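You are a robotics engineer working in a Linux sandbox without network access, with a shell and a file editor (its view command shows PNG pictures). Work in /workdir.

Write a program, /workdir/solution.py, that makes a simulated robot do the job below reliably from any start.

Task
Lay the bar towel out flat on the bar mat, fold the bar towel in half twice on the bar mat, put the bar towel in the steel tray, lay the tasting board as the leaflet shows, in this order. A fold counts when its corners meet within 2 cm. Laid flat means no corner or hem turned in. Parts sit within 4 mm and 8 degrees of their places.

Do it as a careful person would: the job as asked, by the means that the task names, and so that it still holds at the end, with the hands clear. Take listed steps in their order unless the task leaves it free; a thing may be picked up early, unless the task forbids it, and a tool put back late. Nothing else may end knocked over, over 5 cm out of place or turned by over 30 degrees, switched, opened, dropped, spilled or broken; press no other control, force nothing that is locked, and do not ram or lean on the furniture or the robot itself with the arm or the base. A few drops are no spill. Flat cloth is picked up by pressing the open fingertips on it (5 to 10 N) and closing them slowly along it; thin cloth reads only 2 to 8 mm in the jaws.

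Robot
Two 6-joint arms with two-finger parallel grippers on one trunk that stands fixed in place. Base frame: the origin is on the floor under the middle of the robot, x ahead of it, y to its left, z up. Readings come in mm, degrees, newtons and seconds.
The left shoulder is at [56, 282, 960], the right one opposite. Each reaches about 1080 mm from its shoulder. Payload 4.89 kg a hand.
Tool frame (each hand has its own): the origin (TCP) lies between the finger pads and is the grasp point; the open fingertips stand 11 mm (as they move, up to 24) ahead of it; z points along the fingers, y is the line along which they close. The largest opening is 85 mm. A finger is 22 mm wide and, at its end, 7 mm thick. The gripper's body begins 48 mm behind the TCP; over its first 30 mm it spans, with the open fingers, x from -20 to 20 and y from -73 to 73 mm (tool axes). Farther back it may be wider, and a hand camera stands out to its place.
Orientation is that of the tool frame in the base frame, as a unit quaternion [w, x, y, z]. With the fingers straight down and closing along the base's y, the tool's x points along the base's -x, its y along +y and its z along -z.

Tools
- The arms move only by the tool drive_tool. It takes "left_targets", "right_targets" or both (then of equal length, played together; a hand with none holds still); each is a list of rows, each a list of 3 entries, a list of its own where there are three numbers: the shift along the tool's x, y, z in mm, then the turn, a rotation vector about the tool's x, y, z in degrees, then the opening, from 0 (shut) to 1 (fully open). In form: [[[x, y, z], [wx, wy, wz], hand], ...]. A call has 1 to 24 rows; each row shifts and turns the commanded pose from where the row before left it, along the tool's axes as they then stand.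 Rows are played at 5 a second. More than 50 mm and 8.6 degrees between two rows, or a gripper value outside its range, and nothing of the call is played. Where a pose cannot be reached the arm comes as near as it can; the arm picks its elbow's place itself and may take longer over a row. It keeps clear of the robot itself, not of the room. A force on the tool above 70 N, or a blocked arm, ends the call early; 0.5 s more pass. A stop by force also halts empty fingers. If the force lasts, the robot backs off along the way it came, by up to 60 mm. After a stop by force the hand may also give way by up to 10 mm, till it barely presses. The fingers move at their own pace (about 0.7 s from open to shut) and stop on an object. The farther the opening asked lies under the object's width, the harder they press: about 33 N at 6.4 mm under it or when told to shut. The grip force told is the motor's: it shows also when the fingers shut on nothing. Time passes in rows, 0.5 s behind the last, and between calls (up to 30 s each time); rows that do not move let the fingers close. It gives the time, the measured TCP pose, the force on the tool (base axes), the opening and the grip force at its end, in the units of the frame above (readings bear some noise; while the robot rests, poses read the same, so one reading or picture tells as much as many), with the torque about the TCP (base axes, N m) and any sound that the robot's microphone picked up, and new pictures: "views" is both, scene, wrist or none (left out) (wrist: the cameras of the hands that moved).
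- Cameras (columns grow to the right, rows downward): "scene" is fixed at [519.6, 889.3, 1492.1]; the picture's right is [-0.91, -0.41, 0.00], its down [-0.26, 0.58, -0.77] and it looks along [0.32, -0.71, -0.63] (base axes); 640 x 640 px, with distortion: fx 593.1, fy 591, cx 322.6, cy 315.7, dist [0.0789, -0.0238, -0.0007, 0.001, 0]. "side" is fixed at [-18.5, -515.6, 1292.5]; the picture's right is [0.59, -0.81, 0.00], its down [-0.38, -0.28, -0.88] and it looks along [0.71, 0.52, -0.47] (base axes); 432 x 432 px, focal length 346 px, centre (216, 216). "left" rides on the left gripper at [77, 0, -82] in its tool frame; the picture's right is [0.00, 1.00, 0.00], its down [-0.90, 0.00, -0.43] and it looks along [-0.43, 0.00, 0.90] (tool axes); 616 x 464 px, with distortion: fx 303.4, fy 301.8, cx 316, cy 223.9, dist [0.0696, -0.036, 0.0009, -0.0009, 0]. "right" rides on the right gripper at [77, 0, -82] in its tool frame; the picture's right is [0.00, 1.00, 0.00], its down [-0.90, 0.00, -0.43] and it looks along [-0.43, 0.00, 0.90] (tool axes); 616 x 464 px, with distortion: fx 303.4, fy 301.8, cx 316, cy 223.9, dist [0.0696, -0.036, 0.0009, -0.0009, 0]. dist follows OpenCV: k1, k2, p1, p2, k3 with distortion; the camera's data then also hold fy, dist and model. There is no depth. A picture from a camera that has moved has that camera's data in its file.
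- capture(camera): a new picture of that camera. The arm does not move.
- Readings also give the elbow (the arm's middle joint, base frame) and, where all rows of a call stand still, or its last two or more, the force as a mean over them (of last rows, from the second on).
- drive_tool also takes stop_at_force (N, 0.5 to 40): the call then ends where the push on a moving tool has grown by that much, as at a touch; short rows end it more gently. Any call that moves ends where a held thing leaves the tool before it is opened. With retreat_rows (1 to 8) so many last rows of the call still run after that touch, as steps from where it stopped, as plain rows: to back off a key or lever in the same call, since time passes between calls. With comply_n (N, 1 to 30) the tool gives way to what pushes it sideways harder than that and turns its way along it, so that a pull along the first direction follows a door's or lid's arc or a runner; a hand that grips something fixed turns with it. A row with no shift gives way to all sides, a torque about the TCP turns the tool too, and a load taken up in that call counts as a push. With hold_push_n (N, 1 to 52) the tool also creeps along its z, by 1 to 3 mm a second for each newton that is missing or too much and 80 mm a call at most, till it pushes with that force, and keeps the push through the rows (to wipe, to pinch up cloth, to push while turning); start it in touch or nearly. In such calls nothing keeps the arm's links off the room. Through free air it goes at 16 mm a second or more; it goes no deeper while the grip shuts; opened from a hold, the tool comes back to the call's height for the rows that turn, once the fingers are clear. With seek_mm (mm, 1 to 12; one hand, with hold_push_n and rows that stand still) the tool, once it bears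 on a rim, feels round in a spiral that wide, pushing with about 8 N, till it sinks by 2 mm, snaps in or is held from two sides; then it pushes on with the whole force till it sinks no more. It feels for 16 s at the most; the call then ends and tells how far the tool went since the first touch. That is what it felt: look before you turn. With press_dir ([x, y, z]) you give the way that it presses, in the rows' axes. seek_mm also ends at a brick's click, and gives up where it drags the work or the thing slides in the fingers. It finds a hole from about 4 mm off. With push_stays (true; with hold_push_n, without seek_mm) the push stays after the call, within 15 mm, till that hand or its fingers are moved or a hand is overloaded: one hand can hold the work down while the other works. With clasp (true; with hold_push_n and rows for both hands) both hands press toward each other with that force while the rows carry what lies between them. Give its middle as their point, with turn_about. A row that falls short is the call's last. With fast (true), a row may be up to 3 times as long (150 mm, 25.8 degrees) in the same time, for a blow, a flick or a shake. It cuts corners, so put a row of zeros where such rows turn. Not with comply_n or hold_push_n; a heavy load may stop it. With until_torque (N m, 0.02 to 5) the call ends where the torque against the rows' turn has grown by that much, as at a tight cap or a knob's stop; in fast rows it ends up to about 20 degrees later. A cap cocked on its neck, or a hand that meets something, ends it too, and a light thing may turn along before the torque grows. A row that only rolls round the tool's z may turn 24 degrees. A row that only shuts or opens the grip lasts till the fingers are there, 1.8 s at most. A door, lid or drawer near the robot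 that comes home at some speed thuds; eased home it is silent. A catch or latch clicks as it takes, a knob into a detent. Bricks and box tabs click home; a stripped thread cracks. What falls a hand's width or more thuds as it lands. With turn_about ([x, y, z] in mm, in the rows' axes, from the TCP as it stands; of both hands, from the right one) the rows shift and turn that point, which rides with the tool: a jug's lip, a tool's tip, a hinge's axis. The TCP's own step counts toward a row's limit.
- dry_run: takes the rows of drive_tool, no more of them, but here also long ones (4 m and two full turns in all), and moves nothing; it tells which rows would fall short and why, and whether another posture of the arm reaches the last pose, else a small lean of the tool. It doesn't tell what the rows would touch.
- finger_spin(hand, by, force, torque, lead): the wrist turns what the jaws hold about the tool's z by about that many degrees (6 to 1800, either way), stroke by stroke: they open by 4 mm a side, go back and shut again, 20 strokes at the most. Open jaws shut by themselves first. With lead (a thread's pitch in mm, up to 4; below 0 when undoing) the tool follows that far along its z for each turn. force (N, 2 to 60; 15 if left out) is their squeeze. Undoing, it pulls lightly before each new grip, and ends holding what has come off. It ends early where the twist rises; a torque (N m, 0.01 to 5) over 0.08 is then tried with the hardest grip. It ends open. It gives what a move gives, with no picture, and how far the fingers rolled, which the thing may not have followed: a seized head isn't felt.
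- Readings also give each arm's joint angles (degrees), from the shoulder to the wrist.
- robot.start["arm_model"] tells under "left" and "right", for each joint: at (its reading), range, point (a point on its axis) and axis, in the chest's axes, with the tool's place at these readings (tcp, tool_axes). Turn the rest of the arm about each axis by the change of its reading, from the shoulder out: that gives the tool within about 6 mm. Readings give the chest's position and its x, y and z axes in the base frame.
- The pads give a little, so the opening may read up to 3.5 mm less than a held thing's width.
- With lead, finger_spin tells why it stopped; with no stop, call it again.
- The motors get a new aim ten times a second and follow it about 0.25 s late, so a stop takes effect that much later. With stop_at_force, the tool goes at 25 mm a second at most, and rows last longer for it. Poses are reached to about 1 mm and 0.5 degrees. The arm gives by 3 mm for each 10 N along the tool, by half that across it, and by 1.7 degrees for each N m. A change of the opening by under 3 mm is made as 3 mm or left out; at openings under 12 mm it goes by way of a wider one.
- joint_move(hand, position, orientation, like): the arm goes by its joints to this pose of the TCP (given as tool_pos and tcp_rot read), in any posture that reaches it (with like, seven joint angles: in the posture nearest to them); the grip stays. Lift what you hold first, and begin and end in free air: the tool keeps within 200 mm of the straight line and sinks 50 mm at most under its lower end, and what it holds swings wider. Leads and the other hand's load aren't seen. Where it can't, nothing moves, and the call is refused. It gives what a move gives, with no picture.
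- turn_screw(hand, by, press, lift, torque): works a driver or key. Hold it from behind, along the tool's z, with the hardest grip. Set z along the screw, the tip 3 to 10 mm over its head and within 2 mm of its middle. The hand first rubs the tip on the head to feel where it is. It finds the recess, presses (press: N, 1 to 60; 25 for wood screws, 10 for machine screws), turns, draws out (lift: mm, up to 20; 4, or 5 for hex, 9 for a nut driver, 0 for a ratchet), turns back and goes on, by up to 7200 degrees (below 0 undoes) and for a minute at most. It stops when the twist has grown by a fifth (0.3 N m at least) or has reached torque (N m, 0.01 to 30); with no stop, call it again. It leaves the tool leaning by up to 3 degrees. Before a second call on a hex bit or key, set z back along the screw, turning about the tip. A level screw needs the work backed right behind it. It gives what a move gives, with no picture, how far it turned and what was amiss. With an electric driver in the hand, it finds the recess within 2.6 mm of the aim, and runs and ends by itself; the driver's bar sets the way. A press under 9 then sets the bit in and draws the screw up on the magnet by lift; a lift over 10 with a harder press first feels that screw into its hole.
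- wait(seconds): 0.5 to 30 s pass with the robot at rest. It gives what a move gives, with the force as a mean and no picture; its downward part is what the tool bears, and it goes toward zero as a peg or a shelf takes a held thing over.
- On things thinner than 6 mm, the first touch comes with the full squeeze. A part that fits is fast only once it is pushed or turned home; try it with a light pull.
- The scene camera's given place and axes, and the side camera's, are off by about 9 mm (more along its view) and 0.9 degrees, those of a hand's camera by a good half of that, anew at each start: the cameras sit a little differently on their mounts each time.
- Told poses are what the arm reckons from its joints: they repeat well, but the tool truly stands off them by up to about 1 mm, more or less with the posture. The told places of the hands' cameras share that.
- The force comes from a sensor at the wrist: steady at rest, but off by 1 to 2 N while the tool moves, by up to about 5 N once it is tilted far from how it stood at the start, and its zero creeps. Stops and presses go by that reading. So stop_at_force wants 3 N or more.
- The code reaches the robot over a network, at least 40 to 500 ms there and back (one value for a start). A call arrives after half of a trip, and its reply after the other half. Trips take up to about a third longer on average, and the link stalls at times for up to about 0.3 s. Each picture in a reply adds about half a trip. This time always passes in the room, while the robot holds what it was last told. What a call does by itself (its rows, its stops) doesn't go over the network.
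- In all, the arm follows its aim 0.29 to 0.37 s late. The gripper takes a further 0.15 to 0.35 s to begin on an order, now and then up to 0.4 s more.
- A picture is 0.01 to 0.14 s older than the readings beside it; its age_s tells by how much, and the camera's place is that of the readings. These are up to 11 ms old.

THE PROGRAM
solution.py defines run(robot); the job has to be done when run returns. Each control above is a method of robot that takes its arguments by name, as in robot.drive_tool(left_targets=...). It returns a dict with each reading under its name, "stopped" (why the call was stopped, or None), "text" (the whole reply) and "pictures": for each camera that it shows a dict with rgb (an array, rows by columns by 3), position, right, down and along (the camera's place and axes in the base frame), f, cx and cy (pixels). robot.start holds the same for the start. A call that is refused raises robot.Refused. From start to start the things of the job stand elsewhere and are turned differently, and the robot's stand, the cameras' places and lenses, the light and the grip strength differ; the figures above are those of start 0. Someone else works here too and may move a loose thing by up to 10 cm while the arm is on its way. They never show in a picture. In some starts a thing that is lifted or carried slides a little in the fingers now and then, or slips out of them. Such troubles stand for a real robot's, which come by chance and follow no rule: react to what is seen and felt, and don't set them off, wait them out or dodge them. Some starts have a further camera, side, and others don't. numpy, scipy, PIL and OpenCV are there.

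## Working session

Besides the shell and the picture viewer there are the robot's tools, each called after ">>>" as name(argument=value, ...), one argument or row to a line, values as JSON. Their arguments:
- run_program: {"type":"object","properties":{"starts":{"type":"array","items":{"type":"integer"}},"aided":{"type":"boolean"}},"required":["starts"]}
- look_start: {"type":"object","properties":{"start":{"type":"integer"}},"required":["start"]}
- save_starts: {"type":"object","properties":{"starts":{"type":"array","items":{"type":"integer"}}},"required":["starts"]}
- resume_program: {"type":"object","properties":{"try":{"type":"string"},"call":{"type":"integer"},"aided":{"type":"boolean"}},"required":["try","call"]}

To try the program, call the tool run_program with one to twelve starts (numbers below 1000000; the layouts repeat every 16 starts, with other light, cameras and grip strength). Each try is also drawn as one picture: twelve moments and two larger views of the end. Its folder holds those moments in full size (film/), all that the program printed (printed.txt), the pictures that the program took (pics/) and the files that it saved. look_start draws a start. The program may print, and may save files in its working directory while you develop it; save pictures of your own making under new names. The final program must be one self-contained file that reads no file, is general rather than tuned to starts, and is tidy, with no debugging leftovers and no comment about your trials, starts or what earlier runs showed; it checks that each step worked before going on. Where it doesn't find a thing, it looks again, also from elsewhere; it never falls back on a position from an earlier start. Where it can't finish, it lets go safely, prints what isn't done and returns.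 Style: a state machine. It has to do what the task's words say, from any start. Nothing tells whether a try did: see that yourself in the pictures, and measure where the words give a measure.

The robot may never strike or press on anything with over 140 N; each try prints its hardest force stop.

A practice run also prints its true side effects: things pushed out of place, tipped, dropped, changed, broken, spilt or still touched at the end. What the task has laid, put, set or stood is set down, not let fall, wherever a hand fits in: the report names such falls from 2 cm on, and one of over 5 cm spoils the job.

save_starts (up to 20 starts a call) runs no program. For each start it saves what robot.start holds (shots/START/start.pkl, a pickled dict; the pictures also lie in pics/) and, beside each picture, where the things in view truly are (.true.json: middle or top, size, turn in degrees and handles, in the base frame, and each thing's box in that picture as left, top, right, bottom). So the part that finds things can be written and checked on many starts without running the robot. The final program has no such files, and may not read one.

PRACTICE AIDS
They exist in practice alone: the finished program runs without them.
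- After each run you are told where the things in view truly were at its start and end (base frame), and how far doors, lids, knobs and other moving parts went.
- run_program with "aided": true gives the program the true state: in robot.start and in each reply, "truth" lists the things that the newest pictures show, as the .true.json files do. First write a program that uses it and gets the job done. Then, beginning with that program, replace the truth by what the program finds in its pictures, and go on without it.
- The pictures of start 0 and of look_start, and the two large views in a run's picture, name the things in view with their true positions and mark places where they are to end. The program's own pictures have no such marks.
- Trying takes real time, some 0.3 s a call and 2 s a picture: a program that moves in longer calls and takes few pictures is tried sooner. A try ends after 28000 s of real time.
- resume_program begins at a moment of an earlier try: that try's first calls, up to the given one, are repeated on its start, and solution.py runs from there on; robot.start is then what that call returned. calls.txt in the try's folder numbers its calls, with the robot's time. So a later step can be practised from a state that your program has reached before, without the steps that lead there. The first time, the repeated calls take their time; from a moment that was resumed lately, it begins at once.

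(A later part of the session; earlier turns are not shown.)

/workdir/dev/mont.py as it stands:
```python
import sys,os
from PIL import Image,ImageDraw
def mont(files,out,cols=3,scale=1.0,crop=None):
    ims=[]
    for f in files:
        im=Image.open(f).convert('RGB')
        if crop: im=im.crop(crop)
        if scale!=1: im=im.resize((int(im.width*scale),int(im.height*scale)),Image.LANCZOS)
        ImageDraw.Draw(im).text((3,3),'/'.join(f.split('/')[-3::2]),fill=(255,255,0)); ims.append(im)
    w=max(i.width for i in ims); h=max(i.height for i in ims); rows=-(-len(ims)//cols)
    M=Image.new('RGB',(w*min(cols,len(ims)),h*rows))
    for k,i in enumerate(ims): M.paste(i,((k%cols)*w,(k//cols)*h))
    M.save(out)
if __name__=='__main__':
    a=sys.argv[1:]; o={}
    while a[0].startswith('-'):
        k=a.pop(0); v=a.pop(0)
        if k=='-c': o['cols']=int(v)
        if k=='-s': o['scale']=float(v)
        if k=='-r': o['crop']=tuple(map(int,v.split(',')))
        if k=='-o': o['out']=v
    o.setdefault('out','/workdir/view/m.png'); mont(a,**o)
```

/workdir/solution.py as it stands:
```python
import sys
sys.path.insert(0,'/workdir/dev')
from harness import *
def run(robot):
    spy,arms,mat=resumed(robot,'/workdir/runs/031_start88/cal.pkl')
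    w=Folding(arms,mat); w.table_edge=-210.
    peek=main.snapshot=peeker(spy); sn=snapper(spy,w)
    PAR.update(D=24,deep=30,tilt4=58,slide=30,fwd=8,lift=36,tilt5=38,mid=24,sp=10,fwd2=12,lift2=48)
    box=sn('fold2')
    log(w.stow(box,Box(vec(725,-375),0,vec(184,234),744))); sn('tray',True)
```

```bash
cd /workdir; cat src/g_flatten.py src/h_fold.py src/z_dev.py
```

```text
# ---------------------------------------------------------------- laying the towel flat

PINCH_GAP = 43.0        # the fingers' opening as they come down on cloth
PINCH_DEPTH = 30.0      # a pinch lies this far within the edge that it lifts
PINCH_INSET = 13.0      # and this far within the side
DRAW = 70.0


def lies_flat(towel):
    """Whether the outline is the towel's full rectangle, with every corner there and no fold within."""
    box, share = fit_box(towel.outline)
    gaps = [np.linalg.norm(towel.outline - corner, axis=1).min() for corner in box.corners()]
    note('flat?', round(share, 2), np.round(gaps), box.size, round(float(box.outside(towel.outline).min()), 1),
         round(float(np.percentile(towel.creases[towel.depth > 6], 99.8)), 3))
    return (share > 0.8 and max(gaps) < 8.5 and box.outside(towel.outline).min() > -8
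            and (np.abs(np.sort(box.size) - np.sort(TOWEL_SIZE)) < 8).all())


def fullness(span):
    """Near one if a span is that of one of the towel's sides."""
    return math.exp(-(np.abs(TOWEL_SIZE - span).min() / 14) ** 2)


def edges_to_lift(towel, longest):
    """Pairs of points by which to lift the towel, the most promising first.

    Best are bare corners at the ends of a full edge. Without any, the two ends of the `longest` line bring some out.
    """
    ring = towel.outline[::5]
    a, b = np.unravel_index(np.linalg.norm(ring[:, None] - ring, axis=2).argmax(), (len(ring),) * 2)
    edges = [(longest, ring[a], ring[b])]
    for corner, way in itertools.product(towel.corners, (1, -1)):
        trust = (corner.clean + 0.01) ** 0.5
        end, clean = towel.edge_end(corner, way)
        span = length(end - corner.point)
        if span > 140 and clean <= corner.clean:
            whole = fullness(span) * (0.25 + clean ** 0.5)
            edges.append((trust * (0.4 + span / TOWEL_SIZE[0] + whole), corner.point, end))
        for other in towel.corners:
            line = other.tip - corner.point
            if 130 < length(line) < 330 and unit(line) @ corner.sides[way < 0] > 0.85 and length(other.tip - end) > 30:
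                edges.append((trust * (0.3 + 0.6 * length(line) / TOWEL_SIZE[0]), corner.point, other.tip))
    return sorted(edges, key=lambda edge: -edge[0])


def pinch_place(towel, nominal, along, inward):
    """The place nearest to the nominal one at which both open fingertips bear on the cloth."""
    shifts = np.array(sorted(itertools.product(range(0, 90, 2), range(-60, 62, 2)), key=length))
    places = nominal + shifts @ np.array([along, inward])
    fingers = [towel.inside(places + a * along + b * inward * (PINCH_GAP / 2 + 2)) for a in (-4, 8) for b in (-1, 1)]
    return places[(np.min(fingers, 0) > 2).argmax()]


class Flattening(Hands):
    def stance_on(self, a, b, inward):
        """A stance with a hand at each of two points, if possible with the cloth behind it; or None."""
        ahead = heading(-inward)
        for angle in (ahead, wrap(ahead + 180)):
            flips = [(0, 0)] if abs(angle) < 60 else [(0, 180) if angle > 0 else (180, 0), (0, 0)]
            for flip in flips if abs(angle) < 110 else ():
                stance = self.eased(Stance((a + b) / 2, angle, length(b - a), flip=flip), 110)
                if stance and self.eased(stance.but(middle=self.mat.middle, angle=self.mat.angle, up=40)):
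                    return stance
        return None

    def fetch(self, towel, tries):
        """Lift the towel near a corner with one hand and draw it out across the mat."""
        arms, mat = self.arms, self.mat
        hand = "left" if mat.local(towel.middle)[1] > 0 else "right"
        side = SIDE[hand]
        arms.move({OTHER[hand]: To(over_mat(mat, -200, -side * 330, 330), hand_axes(mat.angle))})
        towel = self.see_closely(hand, towel.middle)
        if not towel.found:
            return
        tips = [corner.tip for corner in sorted(towel.corners, key=lambda corner: -corner.clean)] + [towel.middle]
        tip = tips[tries % len(tips)]
        yaw = heading(tip - arms.shoulder[hand][:2])
        along = toward(yaw) * math.copysign(1, toward(yaw) @ (towel.middle - tip))
        place = pinch_place(towel, tip + along * PINCH_INSET, along, left_of(along))
        axes = arms.leaning(hand, vec(place, mat.z + 90), yaw)
        if axes is None or not arms.move({hand: [To(vec(place, mat.z + 90), axes, PINCH_GAP), To()]}):
            return
        arms.move({hand: To(vec(place, mat.z + 8), step=25)})
        arms.move({hand: [To(rows=6), To(gap=14, rows=5)]}, hold_push_n=7)
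        if not self.clamp([hand]):
            note('MISS fetch')
            return self.let_go([hand])
        high = over_mat(mat, -40, -side * 130, 410)
        if not arms.move({hand: [To(by=(0, 0, 150), step=30),
                                 To(over_mat(mat, 0, side * 170, 350), hand_axes(mat.angle, 15)),
                                 To(high, hand_axes(mat.angle, 30, mat.angle - side * 40)), To(rows=3),
                                 To(over_mat(mat, -20, side * 50, 150), hand_axes(mat.angle), step=28),
                                 To(over_mat(mat, -20, side * 165, 8), step=28)]}):
            note('LOST fetch')
            return self.put_down()
        self.let_go([hand])

    def spread(self, towel, a, b):
        """Lift the towel by the edge between two points, stretch it and draw it over the mat.

        Gives the way that it was drawn (1 is away from the robot), 0 if it slipped, None if the edge is out of reach.
        """
        arms, mat = self.arms, self.mat
        along = unit(b - a)
        inward = left_of(along) * math.copysign(1, left_of(along) @ (towel.middle - a))
        a, b = (pinch_place(towel, end + sign * along * PAR['inset'] + inward * PINCH_DEPTH, sign * along, inward)
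                for end, sign in ((a, 1), (b, -1)))
        stance = length(b - a) > 105 and self.stance_on(a, b, inward)
        if not stance:
            return None
        way = -1 if toward(stance.angle) @ inward > 0 else 1
        note('pair', a, b, way)
        if not self.pinch(stance, PINCH_GAP):
            note('MISS')
            self.let_go()
            return 0
        lifted = stance.but(up=110, span=stance.span - 4)
        hanging = Stance(mat.world((-way * 50 - 20, -15)), mat.angle, lifted.span, 310, flip=stance.flip)
        if not self.carry(self.at(lifted, step=30), *(self.near(lifted.blend(hanging, k / 3)) for k in (1, 2, 3))):
            note('LOST lift')
            self.put_down()
            return 0
        self.both({hand: To(by=vec(mat.axes[1] * SIDE[hand] * (390 - lifted.span) / 2, 0), step=2.5) for hand in HANDS},
                  stop_at_force=3)
        span = length(arms.tip("left") - arms.tip("right")) - 6
        note('taut', stance.span, span + 6)
        depth = TOWEL_SIZE[0] if span < 265 else TOWEL_SIZE[1]
        ahead = way * min(depth / 2 + 25, mat.size[0] / 2 - 5) - max(0, 290 - depth)
        end = Stance(mat.world((ahead - way * PINCH_DEPTH, -20 if span < 320 else -10)), mat.angle, span,
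                     flip=stance.flip)
        hang = depth - 2 * PINCH_DEPTH
        if not self.carry(self.near(end.but(-way * (hang + 60), up=hang + 45)), To(rows=3),
                          self.near(end.but(-way * (hang + 20), up=hang - 15), step=20),
                          self.near(end.but(-way * (hang / 2 + 30), up=hang / 2), step=25),
                          self.near(end.but(-way * 45, up=40), step=25),
                          self.near(end.but(way * 8, up=22), step=20), To(), self.near(end.but(up=6), rows=2)):
            note('LOST lay')
            self.put_down()
            return 0
        self.both(To(gap=30, by=vec(way * mat.axes[0] * 12, 0), rows=3), To(rows=3))
        self.rise()
        return way

    def smooth(self, towel, way):
        """If the towel is open but for its hem, press two bare corners and draw them the given way. True if done."""
        mat = self.mat
        a, b = (max(towel.corners, key=lambda corner: mat.local(corner.tip) @ (way, side)) for side in (0.8, -0.8))
        span = length(a.point - b.point)
        room = mat.size[0] / 2 - 8 - max(way * mat.local(corner.point)[0] for corner in (a, b))
        if min(a.clean, b.clean) < 0.01 or fullness(span) < 0.3 or towel.area < 0.75 * TOWEL_SIZE.prod() or room < 30:
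            return False
        start = Stance((a.point + b.point) / 2, wrap(heading(a.point - b.point) - 90), span - 24).but(-way * 4)
        far = self.eased(start.but(max(way, 0) * min(room, DRAW), up=60))
        if not far:
            return False
        start = start.but(splay=far.splay, tilt=far.tilt)
        self.stroke(start, start.but(way * min(room, DRAW), span=start.span + 10), force=6)
        return True

    def stroke(self, start, end, force):
        """Press the shut fingertips on the cloth and draw them from one stance to another."""
        shifts = {hand: self.poses(end)[hand][0] - tip for hand, (tip, _) in self.poses(start).items()}
        if self.both(self.at(start.but(up=60), gap=0), To(), self.at(start.but(up=start.up + 5), step=25)):
            self.both(To(rows=3), {hand: To(by=shifts[hand], step=8) for hand in HANDS}, To(), hold_push_n=force)
        self.rise()

    def flatten(self):
        """Work the towel until it lies flat on the mat; gives its rectangle."""
        way, best, stalls, fetches, longest = 0, 0.0, 0, 0, 0.38
        for _ in range(60):
            towel = self.see()
            snapshot(towel)
            if not towel.found:
                raise Trouble("the bar towel was not found")
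            if self.mat.outside(towel.outline).max() < 0 and lies_flat(towel):
                return fit_box(towel.outline)[0]
            if way and len(towel.corners) > 1 and self.smooth(towel, -way):
                way = 0
                continue
            if remedy(self, towel):
                way = 0
                continue
            stalls = 0 if towel.area > best + 4000 else stalls + 1
            best, way = max(best, towel.area), None
            nearly = towel.area > 0.75 * TOWEL_SIZE.prod()
            if self.mat.outside(towel.middle) < -40 and stalls < (12 if nearly else 6):
                edges = edges_to_lift(towel, longest)
                if nearly:
                    edges.sort(key=lambda edge: -edge[0] * (0.5 if self.is_near(towel, *edge[1:]) else 1))
                note('edges', *[round(e[0], 2) for e in edges[:4]], 'stalls', stalls)
                skip = sum(edge[0] > 0.6 * edges[0][0] for edge in edges[1:1 + (0, 0, 1, 0, 2, 1)[stalls % 6]])
                for score, a, b in edges[skip:] + edges[:skip]:
                    way = self.spread(towel, a, b)
                    if way is not None:
                        longest = 0.02 if score == longest else 0.25
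                        break
            if way is None:
                self.fetch(towel, fetches // 2)
                best, stalls, fetches, longest = 0.0, 0, fetches + 1, 0.38
        raise Trouble("the bar towel would not lie flat")

    def is_near(self, towel, a, b):
        """Whether the edge between two points is the one toward the robot."""
        return unit((a + b) / 2 - towel.middle) @ self.mat.axes[0] < -0.5


# ---------------------------------------------------------------- folding the towel

OVERHANG = 13.0         # so much of the doubled towel is laid over the table's edge, to be taken by its faces


def facing(box, angle):
    """The same box, with the side that is nearest to a heading as its first."""
    quarters = round(wrap(angle - box.angle) / 90)
    return Box(box.middle, wrap(box.angle + 90 * quarters), box.size[::-1] if quarters % 2 else box.size, box.z)


class Folding(Flattening):
    @cached_property
    def table_edge(self):
        """How far ahead of the mat's middle the table begins (below zero), felt with a fingertip."""
        arms, mat = self.arms, self.mat
        for back in (70, 140):
            start = over_mat(mat, -mat.size[0] / 2 - back, 60, 0)
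            arms.move({"left": [To(start + (0, 0, 90), hand_axes(mat.angle), 0), To(start + (0, 0, 10))],
                       "right": To(over_mat(mat, -200, -330, 300), hand_axes(mat.angle))})
            free = arms.move({"left": To(start - (0, 0, 16), step=5)}, stop_at_force=5)
            if free and not arms.move({"left": To(by=vec(mat.axes[0] * (back - 5), 0), step=4)}, stop_at_force=5):
                edge = mat.local(arms.tip("left"))[0] + FINGER_WIDTH / 2
                arms.move({"left": [To(by=vec(-mat.axes[0] * 15, 0)), To(by=(0, 0, 120))]})
                return edge
            self.rise(["left"])
        raise Trouble("the table's edge was not felt")

    def fold_first(self, box):
        """Lift the towel along its middle line, so that both halves hang, and lay it down doubled."""
        mat, edge = self.mat, self.table_edge
        box = facing(box, wrap(box.angle + (0 if box.size[0] > box.size[1] else 90) - 45, 180) + 45)
        stance = self.eased(Stance(box.middle, box.angle, box.size[1] - PAR['in1'], flip=(0, 180)), 170)
        if not stance or not self.pinch(stance, PAR['gap1']):
            self.let_go()
            return False
        hang = box.size[0] / 2 - PAR['pleat']
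        end = Stance(mat.world((edge - PAR['oh'] + box.size[1] / 2, -80)), mat.angle + 90, stance.span,
                     tilt=30, flip=stance.flip)
        lifted, start = stance.but(up=hang + 20), end.but(hang + 85, up=hang + 20, tilt=0)
        laid = self.carry(self.at(lifted, step=20), *(self.near(lifted.blend(start, k / 3), step=30) for k in (1, 2, 3)),
                          To(rows=3), self.near(end.but(hang + 70, up=hang - 5, tilt=5), step=12),
                          self.near(end.but(hang + 15, up=hang - 22, tilt=15), step=15),
                          self.near(end.but(hang / 2, up=hang / 2), step=15), self.near(end.but(up=14), step=15))
        self.let_go() if laid else self.put_down()
        return laid

    def take_faces(self, held):
        """Bring the lower fingers up under the overhanging end and shut the grips on it. True if both hold."""
        def lower_tip(ahead, up, gap, **pace):
            forward, upward = toward(held.tilt - 90), toward(held.tilt)
            shift = vec(ahead, up) + upward * gap / 2 + forward * tip_retreat(gap)
            return self.at(held.but(shift[0], up=held.up + shift[1]), gap=gap, **pace)

        self.flip, face = held.flip, -PAR['adv'] - 2
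        self.both(lower_tip(-50, 110, 64), lower_tip(face - 35, -42, 64), To(), lower_tip(face, -42, 64, step=12), To())
        snapshot(None)
        self.both(lower_tip(face, -26, 64, step=8), lower_tip(face - PAR['ret'], 0, 64, step=8), To())
        snapshot(None)
        self.both(lower_tip(0, 0, 64, step=6), To())
        snapshot(None)
        self.both(lower_tip(0, 0, 40, rows=3), lower_tip(0, 0, 14, rows=3), To(), lower_tip(0, 0, 7))
        ok = self.clamp(lift=0)
        snapshot(None)
        if ok:
            return True
        self.both(To(gap=50, by=(0, 0, 20), rows=3), To(rows=2), To(by=vec(-45 * self.mat.axes[0], 0), step=15), To(by=(0, 0, 150)))
        return False

    def fold_second(self, box):
        """Take both layers by their faces at the overhanging end, lay them on the far end and brush them down."""
        mat = self.mat
        box = Box(box.world((box.size[0] / 2 - TOWEL_SIZE[1] / 2, 0)), box.angle, vec(TOWEL_SIZE[1], box.size[1]))
        near = box.world((-box.size[0] / 2, 0))
        depth = self.table_edge + PAR['adv'] - mat.local(near)[0]
        note('depth', depth)
        held = Stance(near, box.angle, box.size[1] - PAR['inf'], PAR['upf'], (7, 7), PAR['tiltf']).but(depth)
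        if not self.take_faces(held):
            return False
        reach = box.size[0] / 2 - depth
        middle = held.but(reach, span=held.span - 2)
        arc = [middle.but(-reach * math.cos(a) + PAR['over'] * a / math.pi, up=8 + PAR['upl'] * a / math.pi + 0.85 * reach * math.sin(a),
                          tilt=np.interp(a, (0, math.pi / 2, math.pi), (held.tilt, 10, -PAR['phi'])))
               for a in np.radians(np.arange(22.5, 181, 22.5))]
        laid = self.carry(*(self.near(stance, step=15) for stance in arc), To())
        note('laid', self.arms.tip('left'))
        snapshot(None)
        end = arc[-1].but(tilt=0)
        self.both(To(gap=20, rows=2), To(rows=2), self.near(end.but(12, up=PAR['brush'] + 2), gap=30, rows=4),
                  self.near(end.but(55, up=PAR['brush']), step=10), To(by=(0, 0, 70)))
        return laid

    def lower_tip(self, stance, gap, **pace):
        """Waypoints that put the pads' ends of the lower, open fingers where the stance has the shut fingertips."""
        shift = toward(stance.tilt) * gap / 2 + toward(stance.tilt - 90) * tip_retreat(gap)
        return self.at(stance.but(shift[0], up=stance.up + shift[1]), gap=gap, **pace)

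    def gather_fold(self, fold):
        """Raise the middle of the fold with the right hand: its inner fingertip pins, the outer one pushes up a loop."""
        gap = PAR['D'] + 12
        start = fold.but(PAR['D'] - gap / 2, span=PAR['mid'], tilt=PAR['ts'][0], splay=(0, PAR['sp']))
        end = start.but((gap - 18) / 2, tilt=PAR['ts'][1])
        if not self.one("right", self.at(start.but(up=60), gap=gap), To(), self.at(start.but(up=9), step=25)):
            return False
        self.one("right", To(rows=4), To(axes=self.poses(end)["right"][1], gap=18, by=vec(end.middle - start.middle, 0), rows=6),
                 hold_push_n=PAR['fs'])
        return self.clamp(["right"]) and self.one("right", self.at(end.but(PAR['fwd'], up=PAR['lift']), step=12))

    def take_under(self, hand, held, slide):
        """Slide a lower finger under the raised fold, then outward along it, and shut that grip. True if it holds."""
        beside = held.but(span=held.span - 2 * slide)
        ready = beside.but(-PAR['deep'] - 25)
        ok = (self.one(hand, self.lower_tip(ready.but(-20, up=70), 80), self.lower_tip(ready, 80, step=20), To(),
                         self.lower_tip(beside, 80, step=10), self.lower_tip(held, 80, step=10), To()))
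        snapshot(None)
        return (ok and self.one(hand, self.lower_tip(held, 50, rows=3), self.lower_tip(held, 14, rows=4), To())
                and self.clamp([hand], lift=0))

    def take_fold(self, box):
        """Take all layers by their faces at the closed near end; gives the stance, or None."""
        fold = Stance(box.world((-box.size[0] / 2, 0)), box.angle, box.size[1] - PAR['ins'], splay=(7, 7))
        held = fold.but(PAR['deep'], up=9, tilt=PAR['tilt4'])
        self.flip = held.flip
        self.one("left", self.at(held.but(-110, up=120, span=held.span + 60)))
        if not (self.gather_fold(fold) and self.take_under("left", held, 0)):
            return None
        self.one("right", To(gap=28, rows=3), To(rows=2), To(by=(0, 0, 60), step=15))
        snapshot(None)
        self.both({"left": self.at(held.but(PAR['fwd2'], up=PAR['lift2']), step=10)["left"],
                   "right": self.at(held.but(-80, up=130, tilt=30, span=held.span + 30))["right"]})
        return held if self.take_under("right", held, PAR['slide']) else None

    def stow(self, box, tray):
        """Take the folded towel by its closed end and draw it over the far rim into the tray."""
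        held = self.take_fold(box)
        snapshot(None)
        if not held:
            self.let_go()
            return False
        floor, hang = tray.z - self.mat.z, box.size[0] - PAR['deep']
        end = Stance(tray.world((box.size[0] / 2 - hang + 6, 0)), tray.angle, held.span - 1, floor + 9, (10, 5), PAR['tilt5'])
        rim = end.but(tray.size[0] / 2 - tray.local(end.middle)[0], splay=(22, 4), tilt=50)
        laid = self.carry(self.at(held.but(20, up=45, span=end.span), step=12), self.at(held.but(65, up=hang + 50, tilt=45, span=end.span), step=15),
                          self.near(rim.but(45, up=floor + hang + 50), step=30), To(rows=2),
                          self.near(rim.but(40, up=floor + hang + 20), step=15),
                          self.near(rim.but(-5, up=floor + hang - 16), step=12),
                          self.near(end.but(28, up=floor + 28), step=15), self.near(end, step=10))
        snapshot(None)
        self.both(To(gap=26, rows=3), To(rows=3), To(by=vec(-tray.axes[0] * 25, 25), step=8))
        self.rise()
        return laid


def note(*a): pass
def snapshot(t): pass
def remedy(w,t): return False
```

```bash
cd /workdir; cat dev/harness.py dev/see.sh dev/build.py dev/sum.py dev/last.sh; cat runs/031_start84/solution.py
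```

```text
import sys,os,time,pickle,random,traceback
import numpy as np, cv2
import main
from main import *
from data import show,px,label
from PIL import Image
np.set_printoptions(precision=0,suppress=True,linewidth=200)
LOG=open('log.txt','a'); CALLS=open('spy.txt','a'); T0=time.time()
START=int(os.getcwd().split('start')[-1].split('_')[0])
def log(*a): print(*a,file=LOG,flush=True)
class Spy:
    "logs replies and keeps the newest truth"
    def __init__(s,robot): s._r=robot; s.start=robot.start; s.Refused=robot.Refused; s.truth={}; s.t=0; s.n=0; s.last=robot.start; s._take(robot.start)
    def _take(s,r):
        if isinstance(r.get('truth'),list):
            for t in r['truth']: s.truth[t['name']]=t
        if 'left_tool_pos' in r: s.last=r
        s.t=r.get('time',s.t)
    def __getattr__(s,k):
        f=getattr(s._r,k)
        def call(**kw):
            r=f(**kw); s.n+=1; s._take(r)
            ex=[l for l in r['text'].split('\n') if l and not l.startswith(('stops so far','hardest press','time','left_','right_','chest','left joints','right joints')) and 'as was asked' not in l]
            if k!='capture': print(s.n,f"{s.t:.1f}",k,*[f"{h[0]} {np.array(r[h+'_tool_pos'])} o{r[h+'_opening']:.1f} g{r[h+'_grip_force']:.0f} f{np.array(r[h+'_ft_force'])}" for h in HANDS],r['stopped'] or '',file=CALLS,flush=True)
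            if ex and k!='capture': log(f'   !! {s.n}',' | '.join(ex)[:260])
            return r
        return call
    def towel(s):
        t=s.truth.get('bar towel')
        return '' if not t else ' '.join('(%d %d %d)'%tuple(c) for c in t['own_corners'])+f" open {t['lies_open']} top {t['top_z']:.0f}"
    def note(s,*a):
        r=s.last
        log(f'{s.t:.0f}s #{s.n}',*[round(x,1) if isinstance(x,float) else x for x in a],f"o {r['left_opening']:.1f} {r['right_opening']:.1f}")
def draw(t,title='',truth=None,gain=1.3,crop=None):
    im=show(t.plan,gain=gain)
    if t.found:
        for c in t.corners:
            cv2.circle(im,px(t.plan,c.point),3,(255,0,255),1); q=px(t.plan,c.tip); label(im,f'{c.clean:.2f}',(q[0]-15,q[1]-6),(255,255,255),0.5)
    if truth:
        for c in truth['own_corners']: cv2.circle(im,px(t.plan,c),2,(255,0,0),-1)
    if crop is not None:
        q=px(t.plan,crop); im=np.ascontiguousarray(im[max(q[1]-200,0):q[1]+200,max(q[0]-240,0):q[0]+240])
    return label(im,title,(3,15),s=0.55)
N=[0]
def snap(spy,t,title,crop=(795,-10)):
    Image.fromarray(draw(t,f'{START} {N[0]} {title}',spy.truth.get('bar towel'),crop=crop)).save(f'top{N[0]:02d}.png'); 
    log(f'== {N[0]} {title} t{spy.t:.0f} #{spy.n} real{time.time()-T0:.0f}',spy.towel()); N[0]+=1
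def begin(robot):
    spy=Spy(robot); main.note=spy.note
    return spy
def resumed(robot,cal):
    if 'arm_model' not in robot.start: robot.start['arm_model']=pickle.load(open('/workdir/shots/0/start.pkl','rb'))['arm_model']
    spy=begin(robot); arms=Arms(spy)
    mat,arms.mounts,arms.balance=pickle.load(open(cal,'rb'))
    return spy,arms,mat
def facing(box,angle):
    "the same box, its first side the one nearest to this heading"
    k=round(wrap(angle-box.angle)/90)
    return Box(box.middle,wrap(box.angle+90*k),box.size[::-1] if k%2 else box.size,box.z)

def variant():
    "pops the first line of the queue"
    L=open('/workdir/dev/queue.txt').read().strip().split('\n')
    open('/workdir/dev/queue.txt','w').write('\n'.join(L[1:] or L[:1])+'\n')
    log('VARIANT',L[0]); return eval('dict('+L[0]+')')
def spread(spy):
    c=np.array(spy.truth['bar towel']['own_corners'])[:,:2]
    return round(max(length(a-b) for a in c for b in c))
def spread3(spy):
    c=np.array(spy.truth['bar towel']['own_corners'])
    return round(max(length(a-b) for a in c for b in c))
def peeker(spy):
    def peek(t=None):
        ims=[]
        for h in HANDS:
            im=Image.fromarray(np.clip(spy.capture(camera=h)['pictures'][h]['rgb']*1.3,0,255).astype(np.uint8)).crop((116,160,516,460))
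            ims.append(np.array(im.rotate(90 if h=='left' else -90,expand=True)))
        Image.fromarray(np.hstack(ims)).save(f'peek{spy.n:03d}.png')
        log('peek',spy.towel())
    return peek
def snapper(spy,w):
    def sn(title,tray=False):
        if tray: w.arms.move({'left':To(vec(600,100,1000),hand_axes())})
        t=w.see() if not tray else w.see_closely('right',vec(725,-375))
        snap(spy,t,title,crop=(735,-10) if not tray else (725,-375))
        if not t.found: return
        box,share=fit_box(t.outline); box=facing(box,0)
        log(box.middle,round(box.angle,1),box.size,round(share,2),np.ptp(box.local(t.outline),axis=0),'SPREAD',spread(spy),spread3(spy)); return box
    return sn
cd /workdir; d=$(ls -d runs/*/ | tail -1); cat $d/log.txt | cut -c1-200; [ -n "$1" ] && cat $d/spy.txt | cut -c1-160; python3 dev/mont.py -c 3 -s 1 $(ls $d/peek* $d/top0[1-9].png 2>/dev/null); date
import glob
open('/workdir/dev/main.py','w').write(''.join(open(f).read() for f in sorted(glob.glob('/workdir/src/[a-z]_*.py'))).rstrip()+'\n')
import sys,glob,re
run=sys.argv[1]
for d in sorted(glob.glob(f'/workdir/runs/{run}_*'),key=lambda d:int(d.split('start')[-1].split('_')[0])):
    out=[]
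    for l in open(d+'/log.txt'):
        l=l.strip()
        if l.startswith('=='):
            m=re.search(r'== (\d+) (\w*) t.*open ([\d.]+) top (\d+)',l)
            if m: out.append(f"{m[1]}{m[2] and ':'+m[2]}={float(m[3])*100:.0f}")
        elif ' pair ' in l: out.append('>' if ' 1 o' in l else '<')
        elif 'MISS' in l: out.append('MISS')
        elif 'LOST' in l: out.append('LOST')
        elif l.startswith('REMEDY'): out.append('['+' '.join(l.split()[1:3])+']')
        elif l.startswith('SPREAD'): out.append('('+'/'.join(l.split()[1:])+')')
        elif l.startswith('{'): out.append(l.replace("'",'').replace(' ',''))
        elif l.startswith(('FLAT','FAIL','TROUBLE','TRAY')): out.append(l.split(' Box')[0])
        elif l.startswith('!!'): out.append('!')
    print(d.split('start')[-1],' '.join(out))
#!/bin/bash
# usage: last.sh N  -> logs of the last N runs
for d in $(ls -d /workdir/runs/* | tail -${1:-1}); do echo "# $(basename $d)"; cut -c1-200 $d/log.txt; done
import sys
sys.path.insert(0,'/workdir/dev')
from harness import *
def run(robot):
    spy=begin(robot); arms=Arms(spy); rnd=random.Random(START)
    mat=survey(arms)
    pickle.dump((mat,arms.mounts,arms.balance),open('cal.pkl','wb'))
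    w=Folding(arms,mat); row=[0]; state=['flat']
    def sn(t,title=''):
        if t is None: t=w.see() if state[0]!='tray' else w.see_closely('right',vec(725,-375))
        snap(spy,t,title,crop=(795,-10) if state[0]!='tray' else (725,-375))
        if state[0]!='flat': log('SPREAD',spread(spy),spread3(spy))
        if time.time()-T0>2400 and state[0]=='flat': raise Trouble('time')
        return t
    def remedy(w,t):
        box,share=fit_box(t.outline); box=facing(box,0)
        gaps=[np.linalg.norm(t.outline-c,axis=1).min() for c in box.corners()]
        if t.area<0.94*TOWEL_SIZE.prod() or max(gaps)<8.5 or max(gaps)>30 or row[0]>=3 or (np.abs(np.sort(box.size)-np.sort(TOWEL_SIZE))>9).any():
            row[0]=0; return False
        k=int(np.argmax(gaps)); way,side=[(1,1),(-1,1),(-1,-1),(1,-1)][k]; hand='left' if side>0 else 'right'; c=box.corners()[k]
        if row[0]==0:
            for j,(off,yaw) in enumerate((((-70,0),0),((-20,-side*70),side*75))):
                tip=vec(c+off,mat.z+45); ax=arms.leaning(hand,tip,yaw,least=24)
                if ax is None: continue
                arms.move({OTHER[hand]:To(over_mat(mat,-150,-side*300,300),hand_axes(0))})
                v=arms.look({hand:(tip,ax)})[0]; u=v.project(vec(c,mat.z)).astype(int)
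                Image.fromarray(np.clip(v.rgb*1.3,0,255).astype(np.uint8)).crop((u[0]-70,u[1]-70,u[0]+70,u[1]+70)).rotate(180).resize((420,420),Image.BICUBIC).save(f'ear{N[0]:02d}_{j}.png')
                arms.move({hand:To(by=(0,0,100))})
        row[0]+=1
        mode=rnd.choice(['press','side','side','diag','diag']); force=8 if mode=='press' else rnd.choice([3,6])
        log('REMEDY',mode,force,'corner',way,side,np.round(gaps))
        ins,dep={'press':(12,10),'side':(55,8),'diag':(50,40)}[mode]
        st=Stance(box.world((way*(box.size[0]/2-dep),0)),box.angle,box.size[1]-2*ins)
        st=w.eased(st,60) or w.eased(st)
        if not st: return False
        shift=vec(box.axes.T@{'press':(0,0),'side':(0,side*62),'diag':(way*46,side*56)}[mode],0)
        if w.both(w.at(st.but(up=60),gap=0),To(),w.at(st.but(up=5),step=25)):
            w.both(To(rows=3),{hand:To(by=shift,step=8),OTHER[hand]:To()},To(),hold_push_n=force)
        w.rise(); return True
    main.snapshot=sn; main.remedy=remedy
    PAR.update(inset=rnd.choice([13,24])); log(PAR)
    try:
      for attempt in range(3):
        state[0]='flat'; box=w.flatten(); log('FLAT',box); state[0]='f1'
        if not w.fold_first(box): log('FAIL fold1'); continue
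        t=sn(None,'fold1'); box,share=fit_box(t.outline); box=facing(box,0); log(box,share,np.ptp(box.local(t.outline),axis=0))
        if not w.fold_second(box): log('FAIL fold2'); continue
        t=sn(None,'fold2'); box,share=fit_box(t.outline); box=facing(box,0); log(box,share,np.ptp(box.local(t.outline),axis=0))
        if spread(spy)>40: continue
        state[0]='tray'; ok=w.stow(box,Box(vec(725,-375),0,vec(184,234),744))
        sn(None,'tray'); log('TRAY',ok); break
    except Trouble as e: log('TROUBLE',e)
```

>>> resume_program(
  try="035_start88",
  call=98,
  aided=true,
)

```text
start 88: the program ran to its end; ended at 381 s after 34 calls; force stops 0; side effects: none; picture: runs/042_start88/film.png
truly, at the start (base frame, mm): bar towel middle [945.0, -341.0, 761.0], its own corners [[885.0, -362.0, 741.0], [950.0, -431.0, 759.0], [985.0, -422.0, 744.0], [872.0, -274.0, 741.0]], 20% lying open; bar mat top [800.0, -10.0, 744.0], turned -90.0 degrees; towel tray top [725.0, -375.0, 744.0], turned -90.0 degrees; yellow taster glass middle [902.0, 334.0, 776.0], turned -111.0 degrees; yellow name block middle [793.0, 395.0, 756.0], turned -84.0 degrees; red taster glass middle [935.0, 518.0, 776.0], turned -68.0 degrees; red name block middle [787.0, 236.0, 756.0], turned -101.0 degrees; black taster glass middle [944.0, 226.0, 776.0], turned -124.0 degrees; black name block middle [898.0, 432.0, 756.0], turned -110.0 degrees; blue taster glass middle [967.0, 418.0, 776.0], turned -104.0 degrees; blue name block middle [838.0, 288.0, 756.0], turned -87.0 degrees; tasting board middle [705.0, 370.0, 755.0], turned -90.0 degrees; steel tray middle [725.0, -375.0, 751.0], turned -90.0 degrees
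truly, at the end (base frame, mm): bar towel middle [723.0, -370.0, 748.0], its own corners [[785.0, -290.0, 746.0], [786.0, -293.0, 755.0], [772.0, -288.0, 761.0], [779.0, -289.0, 745.0]], 26% lying open; bar mat top [800.0, -10.0, 744.0], turned -90.0 degrees; towel tray top [723.0, -375.0, 744.0], turned -90.0 degrees; yellow taster glass middle [902.0, 334.0, 776.0], turned -111.0 degrees; yellow name block middle [793.0, 395.0, 756.0], turned -84.0 degrees; red taster glass middle [935.0, 518.0, 776.0], turned -68.0 degrees; red name block middle [787.0, 236.0, 756.0], turned -101.0 degrees; black taster glass middle [944.0, 226.0, 776.0], turned -124.0 degrees; black name block middle [898.0, 432.0, 756.0], turned -110.0 degrees; blue taster glass middle [967.0, 418.0, 776.0], turned -104.0 degrees; blue name block middle [838.0, 288.0, 756.0], turned -87.0 degrees; steel tray middle [723.0, -375.0, 751.0], turned -90.0 degrees; tasting board middle [705.0, 370.0, 755.0], turned -90.0 degrees
```

```bash
cd /workdir; bash dev/see.sh 1
```

```text
== 0 fold2 t293 #1 real7 (822 62 746) (825 62 753) (821 60 760) (820 62 745) open 0.27 top 760
[762. -21.] -0.1 [131. 168.] 1.0 [134. 170.] SPREAD 5 15
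306s #5 grip 28.3 o 84.8 2.0
peek (822 63 746) (824 63 756) (812 58 759) (820 63 745) open 0.24 top 790
321s #11 grip 15.0 o 8.4 2.0
328s #12 grip 15.0 o 8.4 2.0
335s #13 grip 15.1 o 8.4 2.0
peek (822 63 746) (824 63 755) (812 59 759) (820 63 745) open 0.26 top 777
peek (819 65 746) (823 66 751) (810 64 759) (816 66 745) open 0.24 top 810
356s #23 grip 18.6 o 8.4 4.5
peek (819 65 746) (823 66 751) (810 65 759) (816 66 745) open 0.24 top 810
peek (786 -289 746) (787 -292 755) (771 -287 761) (780 -288 745) open 0.24 top 783
True
== 1 tray t381 #34 real362 (785 -290 746) (786 -293 755) (772 -288 761) (779 -289 745) open 0.26 top 765
[ 725. -374.] 1.5 [135. 165.] 0.92 [141. 170.] SPREAD 15 20
1 293.1 drive_tool l [ 720.  129. 1137.] o84.8 g0 f[-0. -0.  0.] r [ 720. -151. 1137.] o85.1 g0 f[-0.  0. -0.] 
2 297.2 drive_tool l [596.  74. 877.] o84.8 g0 f[-1. -0.  0.] r [ 720. -151. 1137.] o85.1 g0 f[-0.  0. -0.] 
3 300.9 drive_tool l [596.  74. 877.] o84.8 g0 f[-1. -0.  0.] r [701. -38. 776.] o36.4 g0 f[-1.  0. -0.] 
4 303.6 drive_tool l [596.  74. 877.] o84.8 g0 f[-1. -1. -0.] r [708. -37. 772.] o18.5 g2 f[-5.  1.  6.] 
5 306.3 drive_tool l [596.  74. 877.] o84.8 g0 f[-1. -1.  0.] r [709. -37. 772.] o2.0 g28 f[-1. -2.  2.] 
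6 307.6 drive_tool l [596.  74. 877.] o84.8 g0 f[-1. -0.  0.] r [717. -38. 802.] o2.0 g28 f[-1.  1. -0.] 
7 311.4 drive_tool l [738.  43. 793.] o80.1 g0 f[-1. -1.  0.] r [717. -37. 802.] o2.0 g28 f[-1.  1. -0.] 
10 314.1 drive_tool l [710.  44. 772.] o13.7 g0 f[-1. -0.  1.] r [716. -37. 802.] o2.0 g28 f[-1.  1. -0.] 
11 321.2 drive_tool l [710.  44. 771.] o8.4 g15 f[-1. -0.  1.] r [717. -37. 802.] o2.0 g28 f[-1.  1. -0.] 
12 327.9 drive_tool l [710.  44. 771.] o8.4 g15 f[-1. -0.  1.] r [717. -37. 802.] o2.0 g28 f[-1.  0. -0.] 
13 334.6 drive_tool l [710.  44. 771.] o8.4 g15 f[-1.  0.  1.] r [717. -37. 802.] o2.0 g28 f[-1.  1. -0.] 
14 341.4 drive_tool l [710.  44. 771.] o8.4 g16 f[-1. -0.  1.] r [717. -37. 802.] o2.0 g28 f[-1.  1. -0.] 
15 344.7 drive_tool l [710.  44. 771.] o8.4 g15 f[-1. -0.  1.] r [717. -37. 863.] o28.0 g0 f[-1.  0. -0.] 
18 346.8 drive_tool l [719.  44. 804.] o8.4 g15 f[-1. -1. -0.] r [ 634. -101.  895.] o28.0 g0 f[-1.  1. -0.] 
19 351.5 drive_tool l [719.  44. 804.] o8.4 g15 f[-1. -1.  0.] r [738. -86. 793.] o80.1 g0 f[-0.  1.  1.] 
22 354.2 drive_tool l [719.  44. 804.] o8.4 g15 f[-1. -0. -0.] r [711. -86. 771.] o13.7 g0 f[-0.  1.  1.] 
23 356.5 drive_tool l [719.  44. 804.] o8.4 g16 f[-1. -1. -0.] r [711. -86. 772.] o4.5 g19 f[-0.  0.  1.] 
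26 362.4 drive_tool l [ 846. -303.  910.] o4.8 g28 f[-1. -1. -0.] r [ 844. -438.  910.] o4.5 g19 f[-1.  1.  0.] 
27 367.4 drive_tool l [ 682. -309.  775.] o4.8 g28 f[ 0. -0.  2.] r [ 681. -439.  772.] o4.5 g19 f[ 0. -0.  1.] 
30 371.6 drive_tool l [ 657. -310.  798.] o26.0 g0 f[-0. -0. -1.] r [ 655. -439.  797.] o26.0 g0 f[-1.  0.  0.] 
31 373.2 drive_tool l [ 657. -309.  898.] o26.0 g0 f[-0. -1. -1.] r [ 655. -439.  897.] o26.0 g0 f[-1.  0.  1.] 
32 376.4 drive_tool l [ 600.  100. 1024.] o26.0 g0 f[ 0. -0. -0.] r [ 655. -439.  897.] o26.0 g0 f[-1.  0.  0.] 
33 379.7 drive_tool l [ 600.  100. 1023.] o26.0 g0 f[ 0. -0. -0.] r [ 590. -316.  997.] o85.1 g0 f[-0.  0.  0.] 
34 381.3 drive_tool l [ 600.  100. 1023.] o26.0 g0 f[ 0. -0. -0.] r [ 590. -435.  998.] o85.1 g0 f[-1.  1. -0.] 
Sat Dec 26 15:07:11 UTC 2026
```

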